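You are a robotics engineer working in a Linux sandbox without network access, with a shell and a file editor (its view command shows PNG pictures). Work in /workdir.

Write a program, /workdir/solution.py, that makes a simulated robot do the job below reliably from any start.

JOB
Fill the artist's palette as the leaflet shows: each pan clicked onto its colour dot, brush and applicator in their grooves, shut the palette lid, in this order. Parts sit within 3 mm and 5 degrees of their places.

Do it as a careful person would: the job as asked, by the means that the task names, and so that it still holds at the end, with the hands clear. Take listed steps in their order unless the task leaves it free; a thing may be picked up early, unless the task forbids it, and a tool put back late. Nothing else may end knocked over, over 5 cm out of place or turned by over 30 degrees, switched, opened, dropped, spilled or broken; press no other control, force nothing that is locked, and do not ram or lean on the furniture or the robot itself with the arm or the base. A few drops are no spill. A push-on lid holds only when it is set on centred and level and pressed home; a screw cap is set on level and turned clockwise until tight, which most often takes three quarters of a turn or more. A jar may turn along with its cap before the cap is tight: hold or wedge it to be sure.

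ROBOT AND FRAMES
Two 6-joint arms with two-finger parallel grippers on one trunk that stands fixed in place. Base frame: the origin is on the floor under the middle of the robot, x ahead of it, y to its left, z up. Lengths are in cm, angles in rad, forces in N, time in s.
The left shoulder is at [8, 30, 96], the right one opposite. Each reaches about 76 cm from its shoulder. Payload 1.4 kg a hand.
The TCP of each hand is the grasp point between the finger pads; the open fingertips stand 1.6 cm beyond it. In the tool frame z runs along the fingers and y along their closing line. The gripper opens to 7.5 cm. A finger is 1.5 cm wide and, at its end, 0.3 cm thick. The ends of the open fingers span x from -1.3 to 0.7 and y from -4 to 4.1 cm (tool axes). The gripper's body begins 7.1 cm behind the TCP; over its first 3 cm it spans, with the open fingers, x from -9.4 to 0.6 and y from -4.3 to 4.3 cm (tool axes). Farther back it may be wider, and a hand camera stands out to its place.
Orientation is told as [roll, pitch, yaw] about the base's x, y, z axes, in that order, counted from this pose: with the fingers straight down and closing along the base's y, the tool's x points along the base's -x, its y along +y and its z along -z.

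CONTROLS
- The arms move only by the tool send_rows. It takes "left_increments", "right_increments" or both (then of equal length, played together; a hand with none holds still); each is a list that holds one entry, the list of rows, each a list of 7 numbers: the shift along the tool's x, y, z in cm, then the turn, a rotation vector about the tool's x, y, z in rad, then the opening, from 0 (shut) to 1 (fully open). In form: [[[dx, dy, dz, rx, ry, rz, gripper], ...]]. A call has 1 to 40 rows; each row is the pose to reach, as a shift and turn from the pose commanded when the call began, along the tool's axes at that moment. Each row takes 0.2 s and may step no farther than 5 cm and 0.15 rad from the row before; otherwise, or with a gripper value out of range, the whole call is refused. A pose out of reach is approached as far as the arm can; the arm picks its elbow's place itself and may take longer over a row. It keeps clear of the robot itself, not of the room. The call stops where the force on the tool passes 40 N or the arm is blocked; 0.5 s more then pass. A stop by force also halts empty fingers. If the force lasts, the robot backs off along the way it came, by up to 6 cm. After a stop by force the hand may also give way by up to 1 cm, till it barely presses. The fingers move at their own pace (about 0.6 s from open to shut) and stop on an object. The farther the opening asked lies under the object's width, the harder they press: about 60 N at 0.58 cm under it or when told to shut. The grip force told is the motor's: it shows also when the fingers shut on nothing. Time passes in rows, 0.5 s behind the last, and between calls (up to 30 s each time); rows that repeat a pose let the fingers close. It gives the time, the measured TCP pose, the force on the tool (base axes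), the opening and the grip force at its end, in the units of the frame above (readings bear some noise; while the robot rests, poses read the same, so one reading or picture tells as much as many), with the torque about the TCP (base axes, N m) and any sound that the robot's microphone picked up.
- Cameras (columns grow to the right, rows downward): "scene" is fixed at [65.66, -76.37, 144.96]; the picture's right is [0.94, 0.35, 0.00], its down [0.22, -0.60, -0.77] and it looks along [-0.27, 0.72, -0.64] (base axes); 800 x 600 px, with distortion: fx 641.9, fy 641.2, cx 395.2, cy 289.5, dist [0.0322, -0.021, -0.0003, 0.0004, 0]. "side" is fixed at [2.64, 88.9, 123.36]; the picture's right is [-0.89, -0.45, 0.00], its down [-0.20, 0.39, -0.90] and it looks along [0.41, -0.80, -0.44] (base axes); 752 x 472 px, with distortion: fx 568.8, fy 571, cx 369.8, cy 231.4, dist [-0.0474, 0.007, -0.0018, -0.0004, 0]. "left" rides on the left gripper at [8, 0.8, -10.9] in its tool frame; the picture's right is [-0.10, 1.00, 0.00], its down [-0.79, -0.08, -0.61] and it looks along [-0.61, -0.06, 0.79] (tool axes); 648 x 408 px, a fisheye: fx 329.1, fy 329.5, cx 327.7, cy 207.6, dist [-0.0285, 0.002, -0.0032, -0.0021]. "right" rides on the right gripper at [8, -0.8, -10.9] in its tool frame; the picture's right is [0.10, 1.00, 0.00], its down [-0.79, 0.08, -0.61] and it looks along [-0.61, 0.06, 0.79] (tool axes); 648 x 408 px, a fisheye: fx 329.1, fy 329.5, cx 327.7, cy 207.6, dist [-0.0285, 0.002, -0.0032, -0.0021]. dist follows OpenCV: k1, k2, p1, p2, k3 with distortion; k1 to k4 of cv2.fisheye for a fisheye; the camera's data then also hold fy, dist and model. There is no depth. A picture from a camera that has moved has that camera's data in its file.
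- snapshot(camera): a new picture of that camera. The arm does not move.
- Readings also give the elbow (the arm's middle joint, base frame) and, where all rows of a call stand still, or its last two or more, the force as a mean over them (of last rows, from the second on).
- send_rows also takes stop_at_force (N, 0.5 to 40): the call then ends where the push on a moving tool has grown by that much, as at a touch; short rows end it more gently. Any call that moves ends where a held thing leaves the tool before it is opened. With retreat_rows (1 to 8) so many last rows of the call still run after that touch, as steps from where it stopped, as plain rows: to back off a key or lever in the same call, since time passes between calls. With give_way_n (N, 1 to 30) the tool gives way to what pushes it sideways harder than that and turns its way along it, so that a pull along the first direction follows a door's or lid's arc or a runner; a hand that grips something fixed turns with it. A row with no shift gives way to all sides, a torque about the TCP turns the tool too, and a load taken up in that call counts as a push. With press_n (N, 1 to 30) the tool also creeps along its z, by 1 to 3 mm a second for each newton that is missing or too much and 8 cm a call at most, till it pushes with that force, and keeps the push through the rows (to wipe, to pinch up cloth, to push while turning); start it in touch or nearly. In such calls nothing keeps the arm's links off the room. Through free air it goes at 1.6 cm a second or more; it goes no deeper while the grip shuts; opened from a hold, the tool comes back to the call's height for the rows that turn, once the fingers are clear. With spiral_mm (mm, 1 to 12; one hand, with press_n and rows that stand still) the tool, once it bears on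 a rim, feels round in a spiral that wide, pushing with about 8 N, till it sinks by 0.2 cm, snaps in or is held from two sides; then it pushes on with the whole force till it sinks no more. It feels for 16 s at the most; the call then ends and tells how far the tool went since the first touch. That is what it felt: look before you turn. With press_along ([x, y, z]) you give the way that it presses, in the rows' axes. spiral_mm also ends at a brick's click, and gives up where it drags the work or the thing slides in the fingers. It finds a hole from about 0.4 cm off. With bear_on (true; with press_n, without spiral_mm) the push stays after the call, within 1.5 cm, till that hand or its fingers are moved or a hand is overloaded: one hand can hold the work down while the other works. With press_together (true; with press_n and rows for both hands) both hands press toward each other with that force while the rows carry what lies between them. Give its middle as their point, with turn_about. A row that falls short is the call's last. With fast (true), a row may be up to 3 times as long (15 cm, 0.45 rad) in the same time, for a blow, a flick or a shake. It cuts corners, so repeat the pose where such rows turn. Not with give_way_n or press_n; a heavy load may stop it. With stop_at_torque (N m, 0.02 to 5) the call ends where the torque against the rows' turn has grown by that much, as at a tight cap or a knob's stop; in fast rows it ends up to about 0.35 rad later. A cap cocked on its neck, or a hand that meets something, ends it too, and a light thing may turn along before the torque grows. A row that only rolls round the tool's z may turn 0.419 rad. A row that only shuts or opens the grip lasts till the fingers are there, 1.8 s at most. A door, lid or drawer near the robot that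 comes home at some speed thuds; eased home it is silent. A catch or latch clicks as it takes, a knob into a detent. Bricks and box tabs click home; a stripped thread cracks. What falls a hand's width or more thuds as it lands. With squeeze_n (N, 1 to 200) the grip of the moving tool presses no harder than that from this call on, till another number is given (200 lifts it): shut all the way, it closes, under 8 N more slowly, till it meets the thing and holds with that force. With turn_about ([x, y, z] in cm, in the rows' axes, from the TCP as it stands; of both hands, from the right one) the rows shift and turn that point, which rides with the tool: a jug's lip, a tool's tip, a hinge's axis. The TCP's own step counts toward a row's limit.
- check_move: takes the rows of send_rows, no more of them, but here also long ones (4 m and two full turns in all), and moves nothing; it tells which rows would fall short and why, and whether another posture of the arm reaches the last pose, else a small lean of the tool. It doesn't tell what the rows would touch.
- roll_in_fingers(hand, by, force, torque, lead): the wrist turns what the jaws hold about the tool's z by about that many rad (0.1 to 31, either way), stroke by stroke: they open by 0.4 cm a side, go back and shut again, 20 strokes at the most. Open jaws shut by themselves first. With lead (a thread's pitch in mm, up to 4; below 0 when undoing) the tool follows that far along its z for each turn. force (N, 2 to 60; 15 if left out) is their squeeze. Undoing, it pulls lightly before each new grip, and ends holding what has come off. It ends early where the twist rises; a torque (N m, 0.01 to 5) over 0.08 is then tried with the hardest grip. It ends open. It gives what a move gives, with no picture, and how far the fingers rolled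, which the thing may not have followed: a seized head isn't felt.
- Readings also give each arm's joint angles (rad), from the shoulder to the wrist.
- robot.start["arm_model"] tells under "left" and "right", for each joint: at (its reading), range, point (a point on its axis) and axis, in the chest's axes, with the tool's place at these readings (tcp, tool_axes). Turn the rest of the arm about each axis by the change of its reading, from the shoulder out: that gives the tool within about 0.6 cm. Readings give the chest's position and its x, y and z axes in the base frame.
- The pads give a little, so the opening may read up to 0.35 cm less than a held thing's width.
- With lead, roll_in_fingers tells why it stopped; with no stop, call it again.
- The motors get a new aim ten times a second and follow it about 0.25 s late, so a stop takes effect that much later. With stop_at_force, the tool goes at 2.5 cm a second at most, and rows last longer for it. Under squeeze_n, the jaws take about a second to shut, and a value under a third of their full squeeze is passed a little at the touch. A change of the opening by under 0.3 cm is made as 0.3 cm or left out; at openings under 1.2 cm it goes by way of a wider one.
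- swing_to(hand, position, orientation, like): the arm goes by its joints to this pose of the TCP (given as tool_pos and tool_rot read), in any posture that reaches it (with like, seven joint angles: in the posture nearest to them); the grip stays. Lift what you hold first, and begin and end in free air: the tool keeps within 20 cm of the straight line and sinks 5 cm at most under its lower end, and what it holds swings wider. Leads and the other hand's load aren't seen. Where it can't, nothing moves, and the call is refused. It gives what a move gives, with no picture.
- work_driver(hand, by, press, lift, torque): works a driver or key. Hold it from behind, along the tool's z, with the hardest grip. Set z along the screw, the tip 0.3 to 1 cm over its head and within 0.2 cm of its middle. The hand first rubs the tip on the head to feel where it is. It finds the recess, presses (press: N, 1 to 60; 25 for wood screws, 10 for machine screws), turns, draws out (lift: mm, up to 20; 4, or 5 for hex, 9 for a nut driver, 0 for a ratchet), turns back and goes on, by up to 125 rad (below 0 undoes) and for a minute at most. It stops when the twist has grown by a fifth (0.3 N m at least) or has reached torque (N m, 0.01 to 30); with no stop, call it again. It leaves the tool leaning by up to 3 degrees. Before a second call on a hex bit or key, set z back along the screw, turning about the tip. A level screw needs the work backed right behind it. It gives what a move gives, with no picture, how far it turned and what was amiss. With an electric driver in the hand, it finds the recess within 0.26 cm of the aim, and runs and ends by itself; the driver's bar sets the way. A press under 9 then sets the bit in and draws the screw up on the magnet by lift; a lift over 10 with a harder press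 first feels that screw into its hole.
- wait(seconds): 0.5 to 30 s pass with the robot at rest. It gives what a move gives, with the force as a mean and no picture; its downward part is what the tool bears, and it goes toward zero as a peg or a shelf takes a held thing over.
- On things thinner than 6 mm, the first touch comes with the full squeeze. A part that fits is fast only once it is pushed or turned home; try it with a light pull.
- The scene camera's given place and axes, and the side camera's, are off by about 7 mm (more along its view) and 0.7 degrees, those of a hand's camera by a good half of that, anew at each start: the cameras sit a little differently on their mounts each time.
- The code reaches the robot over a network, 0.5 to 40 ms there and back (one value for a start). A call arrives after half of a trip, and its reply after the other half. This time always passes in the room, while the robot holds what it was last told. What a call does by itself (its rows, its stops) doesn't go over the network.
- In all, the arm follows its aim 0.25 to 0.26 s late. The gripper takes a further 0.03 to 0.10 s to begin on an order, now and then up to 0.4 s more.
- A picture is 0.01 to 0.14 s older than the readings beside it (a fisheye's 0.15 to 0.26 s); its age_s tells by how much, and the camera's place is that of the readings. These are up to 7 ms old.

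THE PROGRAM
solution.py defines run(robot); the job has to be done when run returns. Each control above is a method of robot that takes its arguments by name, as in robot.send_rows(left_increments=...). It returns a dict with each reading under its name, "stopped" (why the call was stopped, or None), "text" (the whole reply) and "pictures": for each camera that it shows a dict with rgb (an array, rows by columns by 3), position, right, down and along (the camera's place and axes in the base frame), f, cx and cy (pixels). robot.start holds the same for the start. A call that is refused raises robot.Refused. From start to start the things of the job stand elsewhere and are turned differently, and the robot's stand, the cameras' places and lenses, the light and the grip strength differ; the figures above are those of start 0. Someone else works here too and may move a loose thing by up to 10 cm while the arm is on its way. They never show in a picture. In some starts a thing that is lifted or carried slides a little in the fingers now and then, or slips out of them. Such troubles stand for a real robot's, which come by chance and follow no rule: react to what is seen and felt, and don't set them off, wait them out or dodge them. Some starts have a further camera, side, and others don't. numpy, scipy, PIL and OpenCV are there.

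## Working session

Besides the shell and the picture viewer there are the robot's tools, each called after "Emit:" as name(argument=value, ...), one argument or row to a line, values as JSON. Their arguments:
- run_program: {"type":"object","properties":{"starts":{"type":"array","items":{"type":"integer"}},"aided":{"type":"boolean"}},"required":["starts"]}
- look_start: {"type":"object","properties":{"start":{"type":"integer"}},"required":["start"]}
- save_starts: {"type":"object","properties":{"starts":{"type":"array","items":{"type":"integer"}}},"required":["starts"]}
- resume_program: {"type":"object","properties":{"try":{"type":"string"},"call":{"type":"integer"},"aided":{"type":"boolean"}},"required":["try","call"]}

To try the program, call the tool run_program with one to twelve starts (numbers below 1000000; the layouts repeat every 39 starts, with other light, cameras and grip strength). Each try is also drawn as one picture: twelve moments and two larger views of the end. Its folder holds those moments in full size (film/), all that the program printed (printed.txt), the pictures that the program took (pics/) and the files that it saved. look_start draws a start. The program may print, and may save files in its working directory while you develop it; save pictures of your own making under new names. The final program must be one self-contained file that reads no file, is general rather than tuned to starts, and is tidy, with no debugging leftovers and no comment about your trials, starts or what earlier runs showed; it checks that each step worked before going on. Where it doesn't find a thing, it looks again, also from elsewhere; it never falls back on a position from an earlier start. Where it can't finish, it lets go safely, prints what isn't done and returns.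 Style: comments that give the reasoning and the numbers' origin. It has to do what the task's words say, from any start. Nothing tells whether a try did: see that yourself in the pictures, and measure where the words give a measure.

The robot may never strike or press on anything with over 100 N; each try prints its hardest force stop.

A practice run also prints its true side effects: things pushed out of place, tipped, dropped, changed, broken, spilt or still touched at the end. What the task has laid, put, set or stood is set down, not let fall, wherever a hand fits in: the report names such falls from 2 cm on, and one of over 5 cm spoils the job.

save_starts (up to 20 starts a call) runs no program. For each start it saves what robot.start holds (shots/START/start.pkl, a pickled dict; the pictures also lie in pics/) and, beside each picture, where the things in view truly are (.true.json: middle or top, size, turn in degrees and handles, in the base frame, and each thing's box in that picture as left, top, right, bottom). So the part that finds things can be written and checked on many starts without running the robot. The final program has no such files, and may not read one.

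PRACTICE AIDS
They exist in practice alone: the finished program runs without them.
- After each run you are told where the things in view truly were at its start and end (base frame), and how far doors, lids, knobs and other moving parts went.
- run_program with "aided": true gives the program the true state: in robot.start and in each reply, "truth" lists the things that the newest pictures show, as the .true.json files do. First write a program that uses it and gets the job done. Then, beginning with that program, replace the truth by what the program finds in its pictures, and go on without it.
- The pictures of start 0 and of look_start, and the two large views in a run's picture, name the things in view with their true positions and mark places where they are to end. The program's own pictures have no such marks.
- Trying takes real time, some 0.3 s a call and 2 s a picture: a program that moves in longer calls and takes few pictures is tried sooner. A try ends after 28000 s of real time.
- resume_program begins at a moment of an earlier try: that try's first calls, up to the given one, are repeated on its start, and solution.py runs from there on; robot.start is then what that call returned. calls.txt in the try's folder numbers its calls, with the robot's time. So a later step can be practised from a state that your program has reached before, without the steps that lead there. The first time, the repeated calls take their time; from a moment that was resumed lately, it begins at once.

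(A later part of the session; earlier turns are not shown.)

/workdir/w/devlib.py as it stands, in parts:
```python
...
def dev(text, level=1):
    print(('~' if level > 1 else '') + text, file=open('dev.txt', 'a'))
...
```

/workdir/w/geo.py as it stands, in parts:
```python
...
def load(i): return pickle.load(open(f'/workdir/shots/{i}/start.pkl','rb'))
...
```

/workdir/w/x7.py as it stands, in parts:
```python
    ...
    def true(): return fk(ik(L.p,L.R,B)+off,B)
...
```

Emit:
run_program(
  starts=[312,313,314,315,316,317,318,319,320,321,322,323],
  aided=true,
)

```text
start 312: the program ran to its end; ended at 1593 s after 709 calls; force stops 0; side effects: none; picture: runs/040_start312/film.png
truly, at the start (base frame, cm): palette brush middle [47.9, 39.2, 74.6], turned 166.0 degrees; shadow applicator middle [25.7, 26.2, 74.5], turned -30.0 degrees; cream eye shadow pan middle [54.8, 21.8, 74.5], turned 30.0 degrees; beige eye shadow pan middle [44.7, -24.5, 74.5], turned -179.0 degrees; orange eye shadow pan middle [36.1, 46.2, 74.5], turned -142.0 degrees; brown eye shadow pan middle [44.2, -18.0, 74.5], turned -25.0 degrees; pink eye shadow pan middle [27.8, -4.7, 74.5], turned -124.0 degrees; red eye shadow pan middle [47.8, 31.6, 74.5], turned -156.0 degrees; purple eye shadow pan middle [35.1, -23.2, 74.5], turned 54.0 degrees; black eye shadow pan middle [44.2, 24.3, 74.5], turned 49.0 degrees; yellow eye shadow pan middle [38.2, -14.1, 74.5], turned -132.0 degrees; green eye shadow pan middle [34.6, 37.9, 74.5], turned -54.0 degrees; teal eye shadow pan middle [68.5, -14.7, 74.5], turned -40.0 degrees; blue eye shadow pan middle [25.2, 18.4, 74.5], turned 97.0 degrees; pink blusher pan middle [42.5, -34.2, 74.5], turned 136.0 degrees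; orange blusher pan middle [37.7, -41.5, 74.5], turned -16.0 degrees
truly, at the end (base frame, cm): palette brush middle [35.1, 9.7, 75.5], turned -90.0 degrees; shadow applicator middle [35.1, -2.6, 75.4], turned 90.0 degrees; cream eye shadow pan middle [47.6, 14.8, 75.5], turned -106.0 degrees; beige eye shadow pan middle [47.5, 10.6, 75.5], turned -73.0 degrees; orange eye shadow pan middle [47.5, 6.4, 75.5], turned 128.0 degrees; brown eye shadow pan middle [47.5, 2.2, 75.5], turned 105.0 degrees; pink eye shadow pan middle [43.4, 14.8, 75.5], turned -93.0 degrees; red eye shadow pan middle [43.3, 10.6, 75.5], turned 174.0 degrees; purple eye shadow pan middle [43.3, 6.4, 75.5], turned -174.0 degrees; black eye shadow pan middle [43.3, 2.2, 75.5], turned 18.0 degrees; yellow eye shadow pan middle [39.2, 14.8, 75.5], turned 139.0 degrees; green eye shadow pan middle [39.1, 10.6, 75.5], turned -100.0 degrees; teal eye shadow pan middle [39.1, 6.4, 75.5], turned -12.0 degrees; blue eye shadow pan middle [39.1, 2.2, 75.5], turned 111.0 degrees; pink blusher pan middle [47.4, -3.7, 75.5], turned -90.0 degrees; orange blusher pan middle [43.2, -3.7, 75.5], turned 90.0 degrees
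The palette is filled and shut.

start 313: the program ran to its end; ended at 1387 s after 646 calls; force stops 0; side effects: none; picture: runs/040_start313/film.png
truly, at the start (base frame, cm): palette brush middle [43.3, 33.2, 74.6], turned -128.0 degrees; shadow applicator middle [55.1, 25.5, 74.5], turned 130.0 degrees; cream eye shadow pan middle [32.1, 37.5, 74.5], turned -143.0 degrees; beige eye shadow pan middle [30.8, -14.0, 74.5], turned 98.0 degrees; orange eye shadow pan middle [32.9, 27.7, 74.5], turned -81.0 degrees; brown eye shadow pan middle [28.6, -2.2, 74.5], turned 57.0 degrees; pink eye shadow pan middle [29.3, 9.4, 74.5], turned -180.0 degrees; red eye shadow pan middle [31.1, 20.9, 74.5], turned -63.0 degrees; purple eye shadow pan middle [34.1, -31.5, 74.5], turned 5.0 degrees; black eye shadow pan middle [48.6, 42.9, 74.5], turned -102.0 degrees; yellow eye shadow pan middle [55.6, -14.3, 74.5], turned 141.0 degrees; green eye shadow pan middle [29.9, 14.3, 74.5], turned -170.0 degrees; teal eye shadow pan middle [46.2, -24.6, 74.5], turned -167.0 degrees; blue eye shadow pan middle [40.6, 52.7, 74.5], turned 5.0 degrees; pink blusher pan middle [48.4, -17.2, 74.5], turned -44.0 degrees; orange blusher pan middle [67.3, -14.7, 74.5], turned 42.0 degrees
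truly, at the end (base frame, cm): palette brush middle [40.1, 9.6, 75.5], turned -90.0 degrees; shadow applicator middle [40.2, -2.6, 75.4], turned -90.0 degrees; cream eye shadow pan middle [52.6, 14.8, 75.5], turned 98.0 degrees; beige eye shadow pan middle [52.6, 10.6, 75.5], turned 115.0 degrees; orange eye shadow pan middle [52.6, 6.4, 75.5], turned 9.0 degrees; brown eye shadow pan middle [52.6, 2.2, 75.5], turned -32.0 degrees; pink eye shadow pan middle [48.4, 14.8, 75.5], turned 180.0 degrees; red eye shadow pan middle [48.4, 10.6, 75.5], turned -108.0 degrees; purple eye shadow pan middle [48.4, 6.4, 75.5], turned 169.0 degrees; black eye shadow pan middle [48.4, 2.2, 75.5], turned -10.0 degrees; yellow eye shadow pan middle [44.2, 14.8, 75.5], turned -160.0 degrees; green eye shadow pan middle [44.2, 10.6, 75.5], turned -171.0 degrees; teal eye shadow pan middle [44.2, 6.4, 75.5], turned -17.0 degrees; blue eye shadow pan middle [44.2, 2.2, 75.5], turned -69.0 degrees; pink blusher pan middle [52.6, -3.7, 75.5], turned 90.0 degrees; orange blusher pan middle [48.4, -3.7, 75.5], turned -90.0 degrees
The palette is filled and shut.

start 314: the program ran to its end; ended at 1723 s after 777 calls; force stops 0; side effects: none; picture: runs/040_start314/film.png
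truly, at the start (base frame, cm): palette brush middle [44.4, 32.3, 74.6], turned -173.0 degrees; shadow applicator middle [59.3, 21.1, 74.5], turned 36.0 degrees; cream eye shadow pan middle [34.4, 4.7, 74.5], turned 35.0 degrees; beige eye shadow pan middle [67.5, -18.1, 74.5], turned 178.0 degrees; orange eye shadow pan middle [42.7, 22.4, 74.5], turned 165.0 degrees; brown eye shadow pan middle [70.4, -33.4, 74.5], turned 23.0 degrees; pink eye shadow pan middle [40.0, -38.3, 74.5], turned 148.0 degrees; red eye shadow pan middle [50.5, 26.3, 74.5], turned 63.0 degrees; purple eye shadow pan middle [55.6, -29.3, 74.5], turned -13.0 degrees; black eye shadow pan middle [39.0, 38.7, 74.5], turned -177.0 degrees; yellow eye shadow pan middle [57.0, -35.9, 74.5], turned -88.0 degrees; green eye shadow pan middle [34.6, -5.5, 74.5], turned -75.0 degrees; teal eye shadow pan middle [52.0, -40.5, 74.5], turned -114.0 degrees; blue eye shadow pan middle [47.2, 14.7, 74.5], turned -104.0 degrees; pink blusher pan middle [35.6, -33.4, 74.5], turned 3.0 degrees; orange blusher pan middle [49.5, -50.1, 74.5], turned 44.0 degrees
truly, at the end (base frame, cm): palette brush middle [45.2, -0.3, 75.5], turned -90.0 degrees; shadow applicator middle [45.2, -12.5, 75.4], turned -90.0 degrees; cream eye shadow pan middle [57.6, 4.9, 75.5], turned -115.0 degrees; beige eye shadow pan middle [57.6, 0.7, 75.5], turned 178.0 degrees; orange eye shadow pan middle [57.6, -3.5, 75.5], turned -94.0 degrees; brown eye shadow pan middle [57.6, -7.7, 75.5], turned -67.0 degrees; pink eye shadow pan middle [53.4, 4.9, 75.5], turned 87.0 degrees; red eye shadow pan middle [53.4, 0.7, 75.5], turned 107.0 degrees; purple eye shadow pan middle [53.4, -3.5, 75.5], turned -30.0 degrees; black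 eye shadow pan middle [53.4, -7.7, 75.5], turned -147.0 degrees; yellow eye shadow pan middle [49.2, 4.9, 75.5], turned -59.0 degrees; green eye shadow pan middle [49.2, 0.7, 75.5], turned 44.0 degrees; teal eye shadow pan middle [49.2, -3.5, 75.5], turned -143.0 degrees; blue eye shadow pan middle [49.2, -7.7, 75.5], turned 47.0 degrees; pink blusher pan middle [57.6, -13.6, 75.5], turned -90.0 degrees; orange blusher pan middle [53.4, -13.6, 75.5], turned -90.0 degrees
orange pan: the right arm did not get there: stopped in row 10 (right hand): the arm was blocked (hand on something outside); the commanded pose is now the measured one
The palette is filled and shut.

start 315: the program ran to its end; ended at 1292 s after 624 calls; force stops 0; side effects: none; picture: runs/040_start315/film.png
truly, at the start (base frame, cm): palette brush middle [43.2, 38.7, 74.6], turned 35.0 degrees; shadow applicator middle [23.5, 36.7, 74.5], turned 106.0 degrees; cream eye shadow pan middle [28.3, 40.3, 74.5], turned 160.0 degrees; beige eye shadow pan middle [21.6, -0.7, 74.5], turned 173.0 degrees; orange eye shadow pan middle [24.2, 23.5, 74.5], turned -54.0 degrees; brown eye shadow pan middle [36.3, -18.6, 74.5], turned -89.0 degrees; pink eye shadow pan middle [59.5, -4.3, 74.5], turned 15.0 degrees; red eye shadow pan middle [27.2, 52.5, 74.5], turned 113.0 degrees; purple eye shadow pan middle [42.5, -3.9, 74.5], turned 20.0 degrees; black eye shadow pan middle [38.4, 62.0, 74.5], turned -96.0 degrees; yellow eye shadow pan middle [38.6, -25.3, 74.5], turned 169.0 degrees; green eye shadow pan middle [34.5, 36.5, 74.5], turned 168.0 degrees; teal eye shadow pan middle [30.4, -2.8, 74.5], turned -7.0 degrees; blue eye shadow pan middle [18.7, 17.5, 74.5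], turned -56.0 degrees; pink blusher pan middle [47.7, -18.9, 74.5], turned 28.0 degrees; orange blusher pan middle [41.6, -10.9, 74.5], turned 85.0 degrees
truly, at the end (base frame, cm): palette brush middle [30.1, 19.7, 75.5], turned -90.0 degrees; shadow applicator middle [30.2, 7.5, 75.4], turned -90.0 degrees; cream eye shadow pan middle [42.6, 24.9, 75.5], turned 85.0 degrees; beige eye shadow pan middle [42.6, 20.7, 75.5], turned 128.0 degrees; orange eye shadow pan middle [42.6, 16.5, 75.5], turned -113.0 degrees; brown eye shadow pan middle [42.6, 12.3, 75.5], turned -179.0 degrees; pink eye shadow pan middle [38.4, 24.9, 75.5], turned 136.0 degrees; red eye shadow pan middle [38.4, 20.7, 75.5], turned 37.0 degrees; purple eye shadow pan middle [38.4, 16.5, 75.5], turned 110.0 degrees; black eye shadow pan middle [38.4, 12.3, 75.5], turned -98.0 degrees; yellow eye shadow pan middle [34.2, 24.9, 75.5], turned 168.0 degrees; green eye shadow pan middle [34.2, 20.7, 75.5], turned 124.0 degrees; teal eye shadow pan middle [34.2, 16.5, 75.5], turned 24.0 degrees; blue eye shadow pan middle [34.2, 12.3, 75.5], turned -86.0 degrees; pink blusher pan middle [42.6, 6.4, 75.5], turned -91.0 degrees; orange blusher pan middle [38.4, 6.4, 75.5], turned -90.0 degrees
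The palette is filled and shut.

start 316: the program ran to its end; ended at 1331 s after 624 calls; force stops 0; side effects: none; picture: runs/040_start316/film.png
truly, at the start (base frame, cm): palette brush middle [35.1, 19.9, 74.6], turned 19.0 degrees; shadow applicator middle [45.6, 44.2, 74.5], turned -163.0 degrees; cream eye shadow pan middle [30.3, 31.8, 74.5], turned -55.0 degrees; beige eye shadow pan middle [23.3, -9.8, 74.5], turned 149.0 degrees; orange eye shadow pan middle [25.0, 25.6, 74.5], turned 45.0 degrees; brown eye shadow pan middle [58.6, -16.8, 74.5], turned 111.0 degrees; pink eye shadow pan middle [63.4, -27.0, 74.5], turned -59.0 degrees; red eye shadow pan middle [51.7, 28.8, 74.5], turned 14.0 degrees; purple eye shadow pan middle [52.4, -17.3, 74.5], turned 161.0 degrees; black eye shadow pan middle [48.0, 34.0, 74.5], turned 8.0 degrees; yellow eye shadow pan middle [41.7, -25.5, 74.5], turned -131.0 degrees; green eye shadow pan middle [51.6, 22.6, 74.5], turned 160.0 degrees; teal eye shadow pan middle [25.6, -21.7, 74.5], turned 131.0 degrees; blue eye shadow pan middle [41.9, 31.3, 74.5], turned 176.0 degrees; pink blusher pan middle [34.8, -22.6, 74.5], turned 162.0 degrees; orange blusher pan middle [32.4, -30.0, 74.5], turned -80.0 degrees
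truly, at the end (base frame, cm): palette brush middle [35.1, 4.5, 75.5], turned -91.0 degrees; shadow applicator middle [35.1, -7.7, 75.4], turned 90.0 degrees; cream eye shadow pan middle [47.5, 9.8, 75.5], turned -115.0 degrees; beige eye shadow pan middle [47.5, 5.6, 75.5], turned 104.0 degrees; orange eye shadow pan middle [47.5, 1.4, 75.5], turned -57.0 degrees; brown eye shadow pan middle [47.4, -2.8, 75.5], turned -23.0 degrees; pink eye shadow pan middle [43.3, 9.8, 75.5], turned -135.0 degrees; red eye shadow pan middle [43.3, 5.6, 75.5], turned -17.0 degrees; purple eye shadow pan middle [43.3, 1.4, 75.5], turned -139.0 degrees; black eye shadow pan middle [43.2, -2.8, 75.5], turned -127.0 degrees; yellow eye shadow pan middle [39.1, 9.9, 75.5], turned 169.0 degrees; green eye shadow pan middle [39.1, 5.7, 75.5], turned 144.0 degrees; teal eye shadow pan middle [39.1, 1.5, 75.5], turned 130.0 degrees; blue eye shadow pan middle [39.0, -2.7, 75.5], turned 131.0 degrees; pink blusher pan middle [47.4, -8.7, 75.5], turned -90.0 degrees; orange blusher pan middle [43.2, -8.7, 75.5], turned 90.0 degrees
The palette is filled and shut.

start 317: the program ran to its end; ended at 1435 s after 666 calls; force stops 0; side effects: none; picture: runs/040_start317/film.png
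truly, at the start (base frame, cm): palette brush middle [40.7, 52.4, 74.6], turned -61.0 degrees; shadow applicator middle [52.9, 42.6, 74.5], turned 153.0 degrees; cream eye shadow pan middle [33.8, 43.4, 74.5], turned -176.0 degrees; beige eye shadow pan middle [67.2, -4.6, 74.5], turned 56.0 degrees; orange eye shadow pan middle [34.3, 16.7, 74.5], turned 21.0 degrees; brown eye shadow pan middle [66.2, -20.6, 74.5], turned -41.0 degrees; pink eye shadow pan middle [47.0, -14.6, 74.5], turned 21.0 degrees; red eye shadow pan middle [64.6, 37.7, 74.5], turned 40.0 degrees; purple eye shadow pan middle [32.5, 4.5, 74.5], turned -178.0 degrees; black eye shadow pan middle [37.8, 34.6, 74.5], turned -134.0 degrees; yellow eye shadow pan middle [44.8, -6.0, 74.5], turned 139.0 degrees; green eye shadow pan middle [49.7, 36.1, 74.5], turned 85.0 degrees; teal eye shadow pan middle [36.1, 9.7, 74.5], turned -159.0 degrees; blue eye shadow pan middle [55.2, 36.3, 74.5], turned 97.0 degrees; pink blusher pan middle [38.8, -5.2, 74.5], turned -95.0 degrees; orange blusher pan middle [40.1, -19.8, 74.5], turned -52.0 degrees
truly, at the end (base frame, cm): palette brush middle [45.1, 19.4, 75.5], turned -90.0 degrees; shadow applicator middle [45.2, 7.4, 75.4], turned -90.0 degrees; cream eye shadow pan middle [57.6, 24.8, 75.5], turned 36.0 degrees; beige eye shadow pan middle [57.6, 20.6, 75.5], turned -154.0 degrees; orange eye shadow pan middle [57.6, 16.4, 75.5], turned -80.0 degrees; brown eye shadow pan middle [57.6, 12.2, 75.5], turned 123.0 degrees; pink eye shadow pan middle [53.4, 24.8, 75.5], turned -8.0 degrees; red eye shadow pan middle [53.4, 20.6, 75.5], turned 114.0 degrees; purple eye shadow pan middle [53.4, 16.4, 75.5], turned 107.0 degrees; black eye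 shadow pan middle [53.4, 12.2, 75.5], turned 91.0 degrees; yellow eye shadow pan middle [49.2, 24.8, 75.5], turned 3.0 degrees; green eye shadow pan middle [49.2, 20.6, 75.5], turned 81.0 degrees; teal eye shadow pan middle [49.2, 16.4, 75.5], turned -142.0 degrees; blue eye shadow pan middle [49.2, 12.2, 75.5], turned 97.0 degrees; pink blusher pan middle [57.6, 6.3, 75.5], turned 90.0 degrees; orange blusher pan middle [53.4, 6.3, 75.5], turned 90.0 degrees
The palette is filled and shut.

start 318: the program ran to its end; ended at 1635 s after 732 calls; force stops 0; side effects: none; picture: runs/040_start318/film.png
truly, at the start (base frame, cm): palette brush middle [43.8, 36.4, 74.6], turned -128.0 degrees; shadow applicator middle [35.5, 28.9, 74.5], turned 107.0 degrees; cream eye shadow pan middle [35.4, 6.9, 74.5], turned 49.0 degrees; beige eye shadow pan middle [34.3, -7.4, 74.5], turned -168.0 degrees; orange eye shadow pan middle [50.8, 26.7, 74.5], turned 167.0 degrees; brown eye shadow pan middle [70.4, -15.9, 74.5], turned -92.0 degrees; pink eye shadow pan middle [53.2, -25.0, 74.5], turned -27.0 degrees; red eye shadow pan middle [38.4, 18.5, 74.5], turned 44.0 degrees; purple eye shadow pan middle [67.4, -23.4, 74.5], turned 82.0 degrees; black eye shadow pan middle [64.6, 12.0, 74.5], turned -104.0 degrees; yellow eye shadow pan middle [40.1, -12.7, 74.5], turned -85.0 degrees; green eye shadow pan middle [65.2, 28.7, 74.5], turned 74.0 degrees; teal eye shadow pan middle [48.8, -12.6, 74.5], turned 79.0 degrees; blue eye shadow pan middle [55.1, 44.4, 74.5], turned 38.0 degrees; pink blusher pan middle [53.6, -12.9, 74.5], turned 87.0 degrees; orange blusher pan middle [35.7, -0.1, 74.5], turned 16.0 degrees
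truly, at the end (base frame, cm): palette brush middle [45.2, 9.6, 75.5], turned -90.0 degrees; shadow applicator middle [45.3, -2.5, 75.4], turned -90.0 degrees; cream eye shadow pan middle [57.6, 14.9, 75.5], turned -66.0 degrees; beige eye shadow pan middle [57.6, 10.7, 75.5], turned -80.0 degrees; orange eye shadow pan middle [57.6, 6.5, 75.5], turned -178.0 degrees; brown eye shadow pan middle [57.6, 2.3, 75.5], turned -165.0 degrees; pink eye shadow pan middle [53.4, 14.9, 75.5], turned 108.0 degrees; red eye shadow pan middle [53.4, 10.7, 75.5], turned 134.0 degrees; purple eye shadow pan middle [53.4, 6.5, 75.5], turned -115.0 degrees; black eye shadow pan middle [53.4, 2.3, 75.5], turned 0.0 degrees; yellow eye shadow pan middle [49.2, 14.9, 75.5], turned 110.0 degrees; green eye shadow pan middle [49.2, 10.7, 75.5], turned 28.0 degrees; teal eye shadow pan middle [49.2, 6.5, 75.5], turned 168.0 degrees; blue eye shadow pan middle [49.2, 2.3, 75.5], turned 158.0 degrees; pink blusher pan middle [57.6, -3.6, 75.5], turned -90.0 degrees; orange blusher pan middle [53.4, -3.6, 75.5], turned -90.0 degrees
The palette is filled and shut.

start 319: the program ran to its end; ended at 1906 s after 843 calls; force stops 0; side effects: none; picture: runs/040_start319/film.png
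truly, at the start (base frame, cm): palette brush middle [31.9, 36.6, 74.6], turned -92.0 degrees; shadow applicator middle [38.6, 35.8, 74.5], turned -6.0 degrees; cream eye shadow pan middle [36.7, 3.7, 74.5], turned -38.0 degrees; beige eye shadow pan middle [51.3, -13.7, 74.5], turned -32.0 degrees; orange eye shadow pan middle [58.9, 31.5, 74.5], turned 53.0 degrees; brown eye shadow pan middle [39.6, -20.3, 74.5], turned -145.0 degrees; pink eye shadow pan middle [36.4, -2.9, 74.5], turned 79.0 degrees; red eye shadow pan middle [41.7, 43.2, 74.5], turned -12.0 degrees; purple eye shadow pan middle [58.1, -32.4, 74.5], turned 15.0 degrees; black eye shadow pan middle [48.0, 24.7, 74.5], turned 96.0 degrees; yellow eye shadow pan middle [66.7, -10.5, 74.5], turned 13.0 degrees; green eye shadow pan middle [64.2, 26.7, 74.5], turned -35.0 degrees; teal eye shadow pan middle [47.2, -27.6, 74.5], turned 148.0 degrees; blue eye shadow pan middle [59.2, 41.0, 74.5], turned -169.0 degrees; pink blusher pan middle [58.7, -19.3, 74.5], turned -125.0 degrees; orange blusher pan middle [48.0, -36.6, 74.5], turned 66.0 degrees
truly, at the end (base frame, cm): palette brush middle [45.1, 9.6, 75.5], turned -90.0 degrees; shadow applicator middle [45.2, -2.6, 75.4], turned 90.0 degrees; cream eye shadow pan middle [57.6, 14.7, 75.5], turned 113.0 degrees; beige eye shadow pan middle [57.6, 10.5, 75.5], turned 147.0 degrees; orange eye shadow pan middle [57.6, 6.3, 75.5], turned 40.0 degrees; brown eye shadow pan middle [57.5, 2.1, 75.5], turned -115.0 degrees; pink eye shadow pan middle [53.4, 14.7, 75.5], turned 168.0 degrees; red eye shadow pan middle [53.4, 10.5, 75.5], turned 35.0 degrees; purple eye shadow pan middle [53.4, 6.3, 75.5], turned -165.0 degrees; black eye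 shadow pan middle [53.3, 2.1, 75.5], turned -174.0 degrees; yellow eye shadow pan middle [49.2, 14.7, 75.5], turned 13.0 degrees; green eye shadow pan middle [49.2, 10.5, 75.5], turned -96.0 degrees; teal eye shadow pan middle [49.2, 6.3, 75.5], turned -94.0 degrees; blue eye shadow pan middle [49.1, 2.1, 75.5], turned 131.0 degrees; pink blusher pan middle [57.5, -3.8, 75.5], turned 90.0 degrees; orange blusher pan middle [53.3, -3.8, 75.5], turned -90.0 degrees
The palette is filled and shut.

start 320: the program ran to its end; ended at 1444 s after 667 calls; force stops 0; side effects: none; picture: runs/040_start320/film.png
truly, at the start (base frame, cm): palette brush middle [29.9, 37.4, 74.6], turned 57.0 degrees; shadow applicator middle [47.9, 25.1, 74.5], turned 10.0 degrees; cream eye shadow pan middle [45.3, 45.2, 74.5], turned 146.0 degrees; beige eye shadow pan middle [53.6, -36.9, 74.5], turned 10.0 degrees; orange eye shadow pan middle [30.2, 17.2, 74.5], turned -9.0 degrees; brown eye shadow pan middle [56.2, -13.9, 74.5], turned 121.0 degrees; pink eye shadow pan middle [35.8, -36.7, 74.5], turned -142.0 degrees; red eye shadow pan middle [29.7, 6.8, 74.5], turned -161.0 degrees; purple eye shadow pan middle [30.4, 1.7, 74.5], turned -108.0 degrees; black eye shadow pan middle [39.9, 27.8, 74.5], turned -160.0 degrees; yellow eye shadow pan middle [31.5, -17.5, 74.5], turned -124.0 degrees; green eye shadow pan middle [58.9, 25.9, 74.5], turned 26.0 degrees; teal eye shadow pan middle [35.2, -41.9, 74.5], turned -52.0 degrees; blue eye shadow pan middle [56.9, 41.7, 74.5], turned -19.0 degrees; pink blusher pan middle [66.2, -15.6, 74.5], turned 19.0 degrees; orange blusher pan middle [51.8, -22.4, 74.5], turned 69.0 degrees
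truly, at the end (base frame, cm): palette brush middle [40.2, 9.5, 75.5], turned -90.0 degrees; shadow applicator middle [40.2, -2.5, 75.4], turned -90.0 degrees; cream eye shadow pan middle [52.6, 14.9, 75.5], turned -156.0 degrees; beige eye shadow pan middle [52.6, 10.7, 75.5], turned -19.0 degrees; orange eye shadow pan middle [52.6, 6.5, 75.5], turned 109.0 degrees; brown eye shadow pan middle [52.6, 2.3, 75.5], turned 135.0 degrees; pink eye shadow pan middle [48.4, 14.9, 75.5], turned -66.0 degrees; red eye shadow pan middle [48.4, 10.7, 75.5], turned -102.0 degrees; purple eye shadow pan middle [48.4, 6.5, 75.5], turned -3.0 degrees; black eye shadow pan middle [48.4, 2.3, 75.5], turned -86.0 degrees; yellow eye shadow pan middle [44.2, 14.9, 75.5], turned 175.0 degrees; green eye shadow pan middle [44.2, 10.7, 75.5], turned 86.0 degrees; teal eye shadow pan middle [44.2, 6.5, 75.5], turned 131.0 degrees; blue eye shadow pan middle [44.2, 2.3, 75.5], turned 130.0 degrees; pink blusher pan middle [52.5, -3.6, 75.5], turned -90.0 degrees; orange blusher pan middle [48.3, -3.6, 75.5], turned -90.0 degrees
The palette is filled and shut.

start 321: the program ran to its end; ended at 1208 s after 571 calls; force stops 0; side effects: none; picture: runs/040_start321/film.png
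truly, at the start (base frame, cm): palette brush middle [44.2, 41.5, 74.6], turned -87.0 degrees; shadow applicator middle [43.8, 29.0, 74.5], turned 8.0 degrees; cream eye shadow pan middle [26.3, 24.7, 74.5], turned -86.0 degrees; beige eye shadow pan middle [47.5, -16.6, 74.5], turned -114.0 degrees; orange eye shadow pan middle [20.3, 17.2, 74.5], turned -58.0 degrees; brown eye shadow pan middle [47.7, -25.8, 74.5], turned 41.0 degrees; pink eye shadow pan middle [35.4, -15.0, 74.5], turned 91.0 degrees; red eye shadow pan middle [34.4, 24.0, 74.5], turned 73.0 degrees; purple eye shadow pan middle [54.3, -17.0, 74.5], turned -99.0 degrees; black eye shadow pan middle [37.7, 34.7, 74.5], turned 146.0 degrees; yellow eye shadow pan middle [52.7, -31.9, 74.5], turned -19.0 degrees; green eye shadow pan middle [29.5, 29.8, 74.5], turned 16.0 degrees; teal eye shadow pan middle [46.5, -34.7, 74.5], turned -127.0 degrees; blue eye shadow pan middle [21.6, 41.1, 74.5], turned -132.0 degrees; pink blusher pan middle [24.9, -23.6, 74.5], turned 34.0 degrees; orange blusher pan middle [28.9, -30.6, 74.5], turned 114.0 degrees
truly, at the end (base frame, cm): palette brush middle [30.3, 9.6, 75.5], turned -90.0 degrees; shadow applicator middle [30.2, -2.6, 75.4], turned -90.0 degrees; cream eye shadow pan middle [42.6, 14.9, 75.5], turned -101.0 degrees; beige eye shadow pan middle [42.6, 10.7, 75.5], turned -146.0 degrees; orange eye shadow pan middle [42.6, 6.5, 75.5], turned -148.0 degrees; brown eye shadow pan middle [42.6, 2.3, 75.5], turned 162.0 degrees; pink eye shadow pan middle [38.4, 14.9, 75.5], turned -133.0 degrees; red eye shadow pan middle [38.4, 10.7, 75.5], turned 57.0 degrees; purple eye shadow pan middle [38.4, 6.5, 75.5], turned -69.0 degrees; black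 eye shadow pan middle [38.4, 2.3, 75.5], turned 101.0 degrees; yellow eye shadow pan middle [34.2, 14.9, 75.5], turned -152.0 degrees; green eye shadow pan middle [34.2, 10.7, 75.5], turned -14.0 degrees; teal eye shadow pan middle [34.2, 6.5, 75.5], turned -81.0 degrees; blue eye shadow pan middle [34.2, 2.3, 75.5], turned 153.0 degrees; pink blusher pan middle [42.6, -3.6, 75.5], turned -89.0 degrees; orange blusher pan middle [38.4, -3.6, 75.5], turned -90.0 degrees
The palette is filled and shut.

start 322: the program ran to its end; ended at 1367 s after 619 calls; force stops 0; side effects: none; picture: runs/040_start322/film.png
truly, at the start (base frame, cm): palette brush middle [51.0, 34.4, 74.6], turned 36.0 degrees; shadow applicator middle [34.7, 30.4, 74.5], turned -75.0 degrees; cream eye shadow pan middle [50.2, 26.5, 74.5], turned 175.0 degrees; beige eye shadow pan middle [35.4, -37.2, 74.5], turned -117.0 degrees; orange eye shadow pan middle [35.8, 45.6, 74.5], turned 140.0 degrees; brown eye shadow pan middle [46.5, -32.4, 74.5], turned -14.0 degrees; pink eye shadow pan middle [42.4, -18.9, 74.5], turned -142.0 degrees; red eye shadow pan middle [29.3, -12.2, 74.5], turned 140.0 degrees; purple eye shadow pan middle [66.0, -16.4, 74.5], turned -72.0 degrees; black eye shadow pan middle [28.9, 46.3, 74.5], turned 69.0 degrees; yellow eye shadow pan middle [48.3, -40.1, 74.5], turned -153.0 degrees; green eye shadow pan middle [60.7, 4.3, 74.5], turned 33.0 degrees; teal eye shadow pan middle [51.3, -22.1, 74.5], turned -136.0 degrees; blue eye shadow pan middle [24.6, 6.1, 74.5], turned -40.0 degrees; pink blusher pan middle [44.1, -26.7, 74.5], turned -149.0 degrees; orange blusher pan middle [33.7, -30.2, 74.5], turned 162.0 degrees
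truly, at the end (base frame, cm): palette brush middle [35.2, 4.5, 75.5], turned -90.0 degrees; shadow applicator middle [35.2, -7.5, 75.4], turned 90.0 degrees; cream eye shadow pan middle [47.5, 9.9, 75.5], turned 115.0 degrees; beige eye shadow pan middle [47.5, 5.7, 75.5], turned 63.0 degrees; orange eye shadow pan middle [47.5, 1.5, 75.5], turned 21.0 degrees; brown eye shadow pan middle [47.5, -2.7, 75.5], turned 91.0 degrees; pink eye shadow pan middle [43.3, 9.9, 75.5], turned 8.0 degrees; red eye shadow pan middle [43.3, 5.7, 75.5], turned 125.0 degrees; purple eye shadow pan middle [43.3, 1.5, 75.5], turned -117.0 degrees; black eye shadow pan middle [43.3, -2.7, 75.5], turned -37.0 degrees; yellow eye shadow pan middle [39.1, 9.9, 75.5], turned 161.0 degrees; green eye shadow pan middle [39.1, 5.7, 75.5], turned -12.0 degrees; teal eye shadow pan middle [39.1, 1.5, 75.5], turned -106.0 degrees; blue eye shadow pan middle [39.1, -2.7, 75.5], turned -55.0 degrees; pink blusher pan middle [47.5, -8.6, 75.5], turned 90.0 degrees; orange blusher pan middle [43.3, -8.6, 75.5], turned -90.0 degrees
truly, parts that move: palette lid turns from 0 (shut) to 130 (open) degrees: 130 at the start, 130 to 130 on the way, 130 at the end
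The palette is filled and shut.

start 323: the program ran to its end; ended at 1565 s after 703 calls; force stops 0; side effects: none; picture: runs/040_start323/film.png
truly, at the start (base frame, cm): palette brush middle [44.9, 40.8, 74.6], turned 8.0 degrees; shadow applicator middle [60.3, 36.9, 74.5], turned -92.0 degrees; cream eye shadow pan middle [43.3, 35.8, 74.5], turned 146.0 degrees; beige eye shadow pan middle [34.1, 1.3, 74.5], turned 56.0 degrees; orange eye shadow pan middle [56.1, 43.9, 74.5], turned -12.0 degrees; brown eye shadow pan middle [71.6, -26.5, 74.5], turned 119.0 degrees; pink eye shadow pan middle [61.0, -19.1, 74.5], turned 74.0 degrees; red eye shadow pan middle [65.3, 31.6, 74.5], turned -69.0 degrees; purple eye shadow pan middle [35.9, 9.7, 74.5], turned -132.0 degrees; black eye shadow pan middle [48.7, 53.8, 74.5], turned 86.0 degrees; yellow eye shadow pan middle [34.5, -19.7, 74.5], turned -4.0 degrees; green eye shadow pan middle [32.2, 40.8, 74.5], turned 3.0 degrees; teal eye shadow pan middle [48.1, -15.0, 74.5], turned -119.0 degrees; blue eye shadow pan middle [69.6, 18.3, 74.5], turned 5.0 degrees; pink blusher pan middle [66.3, -1.2, 74.5], turned 0.0 degrees; orange blusher pan middle [37.9, -12.3, 74.5], turned -18.0 degrees
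truly, at the end (base frame, cm): palette brush middle [45.1, 19.6, 75.5], turned -90.0 degrees; shadow applicator middle [45.1, 7.5, 75.4], turned 90.0 degrees; cream eye shadow pan middle [57.5, 24.9, 75.5], turned -139.0 degrees; beige eye shadow pan middle [57.5, 20.7, 75.5], turned -4.0 degrees; orange eye shadow pan middle [57.5, 16.5, 75.5], turned 122.0 degrees; brown eye shadow pan middle [57.5, 12.3, 75.5], turned 61.0 degrees; pink eye shadow pan middle [53.3, 24.9, 75.5], turned 134.0 degrees; red eye shadow pan middle [53.3, 20.7, 75.5], turned -114.0 degrees; purple eye shadow pan middle [53.3, 16.5, 75.5], turned -147.0 degrees; black eye shadow pan middle [53.3, 12.3, 75.5], turned 101.0 degrees; yellow eye shadow pan middle [49.1, 24.9, 75.5], turned -93.0 degrees; green eye shadow pan middle [49.1, 20.7, 75.5], turned -27.0 degrees; teal eye shadow pan middle [49.1, 16.5, 75.5], turned -75.0 degrees; blue eye shadow pan middle [49.1, 12.3, 75.5], turned -41.0 degrees; pink blusher pan middle [57.5, 6.4, 75.5], turned -90.0 degrees; orange blusher pan middle [53.3, 6.4, 75.5], turned 90.0 degrees
The palette is filled and shut.
```

View /workdir/runs/040_start322/film.png

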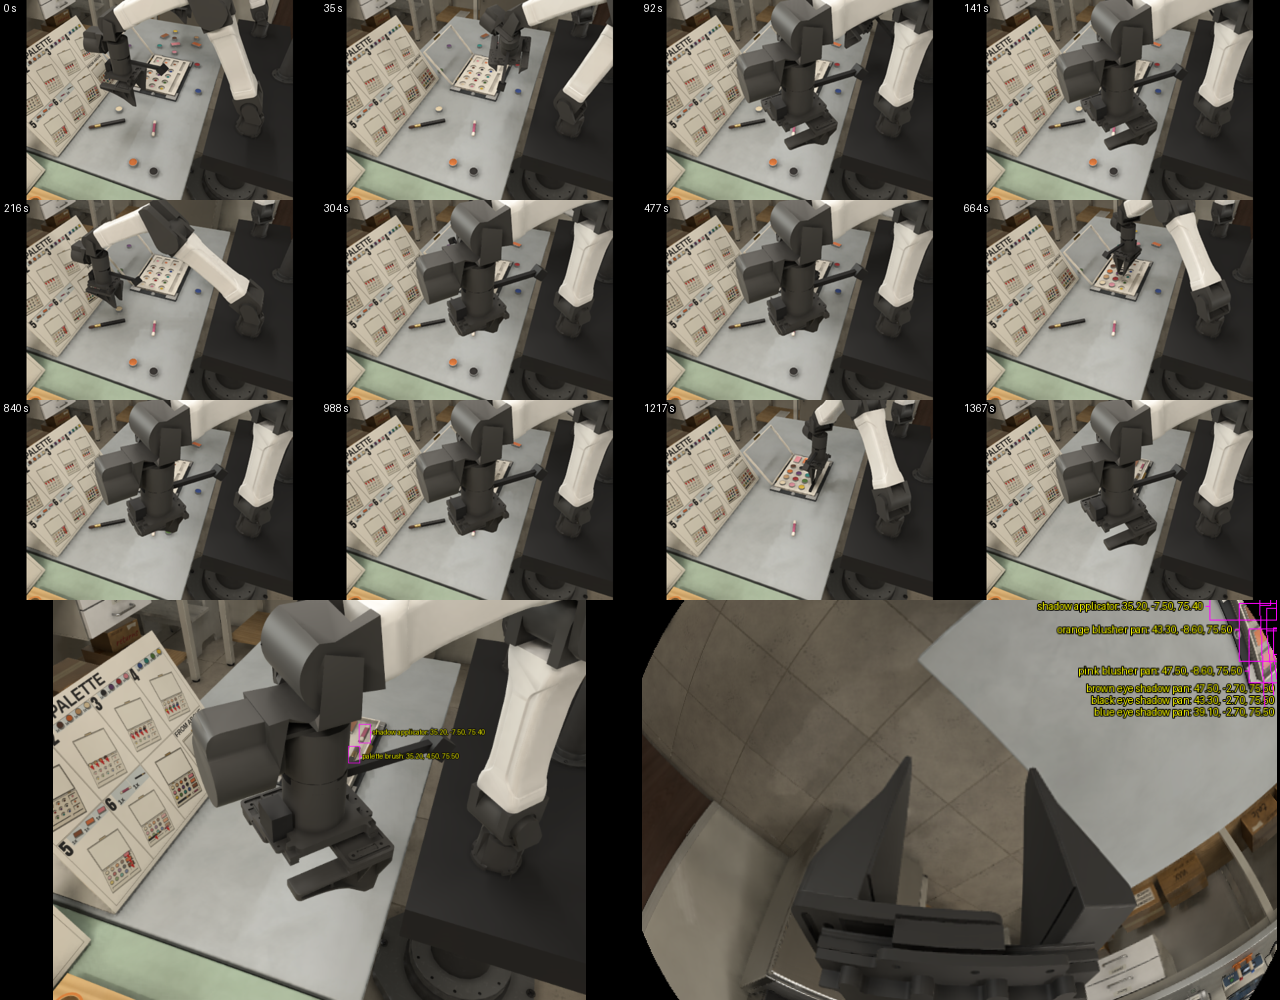

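```bash
cd /workdir; tail -12 runs/040_start322/dev.txt | cut -c1-220; tail -5 runs/040_start322/calls.txt | cut -c1-250; ls runs/040_start322; grep -l "parts that move" -r runs/*/*.txt 2>/dev/null | head
```

```text
  clasp 77.5 score 0.32
~  rival -3.0 0.00
lid 77 to 13: left [ 4.44  0.4  15.37 -0.96  1.05 -2.21]
HEARD thud t=1353.1
~  picture 118 t=1353 real=1179
  clasp -0.8 score 0.10
~  rival 14.0 0.00
~  settle err [-0.1   0.03  0.05  0.25] lag [ 0.28  0.15  0.41 -0.68  0.32  0.55]
~  picture 119 t=1363 real=1185
  clasp 0.0 score 0.50
~  rival 14.0 0.00
END t=1367 real=1187 done 17 pictures 120
615 1353.2 s snapshot
616 1358.5 s send_rows
617 1362.8 s send_rows
618 1362.8 s snapshot
619 1367.2 s send_rows
calls.txt
dev.pkl
dev.txt
film
film.png
pics
printed.txt
solution.py
```

```bash
cd /workdir; ls runs/040_start322/pics | tail -12; python - <<'E'
import glob,cv2,numpy as np
fs=sorted(glob.glob('runs/040_start322/pics/*.png'))[-4:]
ims=[cv2.resize(cv2.imread(f),(648,420)) for f in fs]; print(fs)
cv2.imwrite('w/m.png',np.vstack([np.hstack(ims[:2]),np.hstack(ims[2:])]))
E
```

```text
652_left.json
652_left.png
661_right.json
661_right.png
662_side.json
662_side.png
671_left.json
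671_left.png
672_side.json
672_side.png
675_left.json
675_left.png
['runs/040_start322/pics/662_side.png', 'runs/040_start322/pics/671_left.png', 'runs/040_start322/pics/672_side.png', 'runs/040_start322/pics/675_left.png']
```

View /workdir/w/m.png

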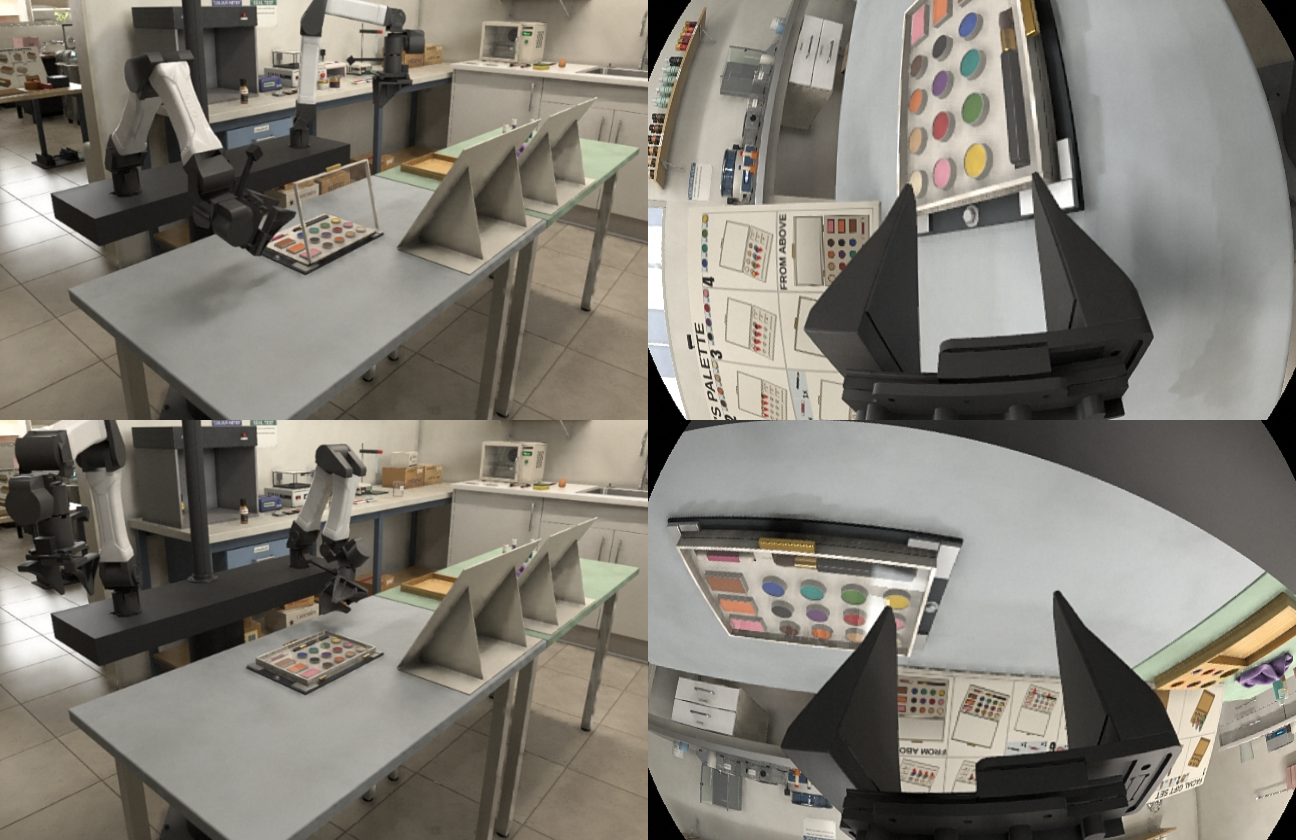

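Emit:
save_starts(
  starts=[322,321],
)

```text
shots/322: start.pkl, pics/000_scene.true.json, pics/000_right.true.json, pics/000_left.true.json, pics/000_side.true.json
shots/321: start.pkl, pics/000_scene.true.json, pics/000_right.true.json, pics/000_left.true.json, pics/000_side.true.json
```

```bash
cd /workdir; cat w/devlib.py | head -80
```

```text
import pickle, time, traceback
np.set_printoptions(linewidth=200, suppress=True, precision=2)
DEV = dict(log=[], truth={}, n=0, held=[], t0=time.time(), origin=None)
DEVJOB = []
def dev(text, level=1):
    print(('~' if level > 1 else '') + text, file=open('dev.txt', 'a'))
def dev_reply(arm, reply):
    arm.clock = reply['clock']; arm.force = reply[arm.side + '_contact_force']
    if reply.get('heard'): dev(f"HEARD {reply['heard']} t={arm.clock}", 1 + ('snap' in str(reply['heard'])))
    if reply.get('stopped'): dev(f"STOP {reply['stopped'][:90]} F {arm.force}")
def dev_picture(arm, picture):
    DEV['log'].append(dict(side=arm.side, q=arm.q, gap=arm.gap, x=arm.model.x.copy(), base=arm.model.base, pose=arm.pose, t=arm.clock, load=len(arm.load),
                           parts=[(None if p.place is None else p.place.copy(), p.done) for p in DEVJOB[0].parts] if DEVJOB else None,
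                           truth={k: (t['centre'], t.get('yaw'), t.get('tilt')) for k, t in DEV['truth'].items()},
                           picture=dict(picture, rgb=cv2.imencode('.png', picture['rgb'])[1])))
    dev(f"  picture {len(DEV['log']) - 1} t={arm.clock:.0f} real={time.time() - DEV['t0']:.0f}", 2)
class DevRobot:
    def __init__(s, r): s.r = r; s.Refused = r.Refused; s.start = r.start; s.note(r.start)
    def note(s, rep):
        for t in rep.get('truth') or []: DEV['truth'][t['name']] = t
        return rep
    def __getattr__(s, k): return lambda **kw: s.note(getattr(s.r, k)(**kw))
def dev_name(p): return {'brush': 'palette brush', 'applicator': 'shadow applicator'}.get(p.name, p.name.replace(' pan', ' eye shadow pan').replace('blusher', 'blusher pan'))
def dev_truth(part, place):
    t = DEV['truth'].get(dev_name(part))
    if t is None or DEV['origin'] is None: return ''
    e = place[:3] + DEV['origin'] + part.kind.height / 2 * UP - t['centre']
    a = '' if part.kind.body.round else f" a{np.degrees(wrap(place[3] - np.radians(t['yaw']), np.pi)):.1f}"
    return f"[vs truth {e}{a} tilt {t.get('tilt')}]"
def dev_model(arm):
    m = arm.model; x = m.x
    DEV['origin'] = np.r_[np.round(((BASES[arm.side] - m.base)[:2] - [3.25, 4.75]) / 5) * 5 + [3.25, 4.75], 75.4]
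    q, p, a, w = (np.array(v) for v in zip(*m.fixes)); pc, ac = m.camera(q); e = p - pc; r = turn_vector(a @ ac.transpose(0, 2, 1))
    tip = e + np.cross(r, m.tool(q)[0] - pc)
    dev(f"model {arm.side} off {np.degrees(x[:6])} base {m.stand()[0] + DEV['origin'] - BASES[arm.side]} lean {np.degrees(x[9:11])} mount {x[11:14]} {np.degrees(x[14:17])} sag {np.degrees(x[17:] + m.USUAL_SAG)}\n   resid tip {tip.std(0)} rot {np.degrees(r.std(0))} tips {(View(m.tips[0], *m.mount()).project(fingertips(7.5)) - m.tips[1]).ravel()}")
def dev_parts(job):
    dev('parts: ' + '; '.join(f"{p.name} {None if p.place is None else p.place[:2].round(1)}" for p in job.parts if not p.done), 2)
    dev('parts off: ' + '; '.join(f"{p.name} {dev_truth(p, p.place)}" for p in job.parts if not p.done and p.place is not None and dev_name(p) in DEV['truth']
        and np.linalg.norm(p.place[:2] + DEV['origin'][:2] - DEV['truth'][dev_name(p)]['centre'][:2]) > .35))
def dev_held(arm, part, expected, place, seen):
    DEV['held'].append(dict(k=len(DEV['log']) - 1, name=part.name, expected=expected, place=place, seen=seen, cast=arm.cast, truth=DEV['truth'].get(dev_name(part))))
def dev_state(job):
    return dict(parts=[(p.place, p.done) for p in job.parts], leaflet=job.room and job.room.leaflet, lid=job.room and job.room.lid,
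                arms={a.side: dict(cast=a.cast, x=a.model and a.model.x, base=a.model and a.model.base, fixes=a.model and a.model.fixes) for a in job.arms})
def dev_save(job):
    dev(f"END t={max(a.clock for a in job.arms):.0f} real={time.time() - DEV['t0']:.0f} done {sum(p.done for p in job.parts)} pictures {len(DEV['log'])}")
    pickle.dump(dict(DEV, state=dev_state(job)), open('dev.pkl', 'wb'))
_init = Job.__init__
def _newinit(self, robot): _init(self, robot); DEVJOB[:] = [self]
Job.__init__ = _newinit
def dev_true_place(part):
    t = DEV['truth'].get(dev_name(part))
    return None if t is None else np.r_[np.array(t['centre'][:2]) - DEV['origin'][:2], TABLE_Z, np.radians(t['yaw'])]
def dev_note(**k): pass
def dev_shot(arm):
    if DEV.get('shots'): arm.robot.snapshot(camera='scene'); arm.look()
DEV['moves'] = []
_move = Arm.move
def _newmove(self, poses, offsets=0):
    room = DEVJOB[0].room
    DEV['moves'].append(dict(side=self.side, t=self.clock, k=len(DEV['log']), poses=np.array([self.pose, *poses]), lid=room and room.lid, opening=self.opening, load=self.load))
    return _move(self, poses, offsets)
Arm.move = _newmove
```

```bash
cd /workdir; python - <<'E'
import json,glob,pickle
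for s in (322,321):
  for f in sorted(glob.glob(f'shots/{s}/pics/*.true.json')):
    t=json.load(open(f)); L=t if isinstance(t,list) else t.get('things',t)
    print(f,len(L),[x['name'] for x in L if 'pan' not in x['name']])
    for x in L:
        if 'lid' in x['name'] or x['name'].endswith('palette'): print('   ',x)
d=pickle.load(open('runs/040_start322/dev.pkl','rb'))
print(list(d['truth']))
for k,v in d['truth'].items():
    if 'pan' not in k: print(v)
E
grep -il "lid" shots/*/pics/*.true.json | wc -l; ls shots | wc -l
```

```text
shots/322/pics/000_left.true.json 16 ['palette brush', 'shadow applicator']
shots/322/pics/000_right.true.json 16 ['palette brush', 'shadow applicator']
shots/322/pics/000_scene.true.json 16 ['palette brush', 'shadow applicator']
shots/322/pics/000_side.true.json 16 ['palette brush', 'shadow applicator']
shots/321/pics/000_left.true.json 16 ['palette brush', 'shadow applicator']
shots/321/pics/000_right.true.json 16 ['palette brush', 'shadow applicator']
shots/321/pics/000_scene.true.json 16 ['palette brush', 'shadow applicator']
shots/321/pics/000_side.true.json 16 ['palette brush', 'shadow applicator']
['palette brush', 'shadow applicator', 'cream eye shadow pan', 'beige eye shadow pan', 'orange eye shadow pan', 'brown eye shadow pan', 'pink eye shadow pan', 'red eye shadow pan', 'purple eye shadow pan', 'black eye shadow pan', 'yellow eye shadow pan', 'green eye shadow pan', 'teal eye shadow pan', 'blue eye shadow pan', 'pink blusher pan', 'orange blusher pan', 'brown blusher pan', 'palette lid']
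{'name': 'palette brush', 'centre': [35.2, 4.5, 75.5], 'size': [13.0, 1.2, 1.2], 'yaw': -90.0, 'tilt': 0, 'foot_top_z': [74.9, 76.1]}
{'name': 'shadow applicator', 'centre': [35.2, -7.5, 75.4], 'size': [7.0, 1.1, 1.0], 'yaw': 90.0, 'tilt': 0, 'foot_top_z': [74.9, 75.9]}
{'name': 'palette lid', 'centre': [57.1, 0.1, 82.0], 'handles': [[62.9, 0.1, 89.0]], 'moves': 'turns', 'axis': [0.0, 1.0, 0.0], 'pivot': [50.6, 0.1, 75.4], 'now': 130.0, 'shut_open': [0.0, 130.0]}
0
42
```

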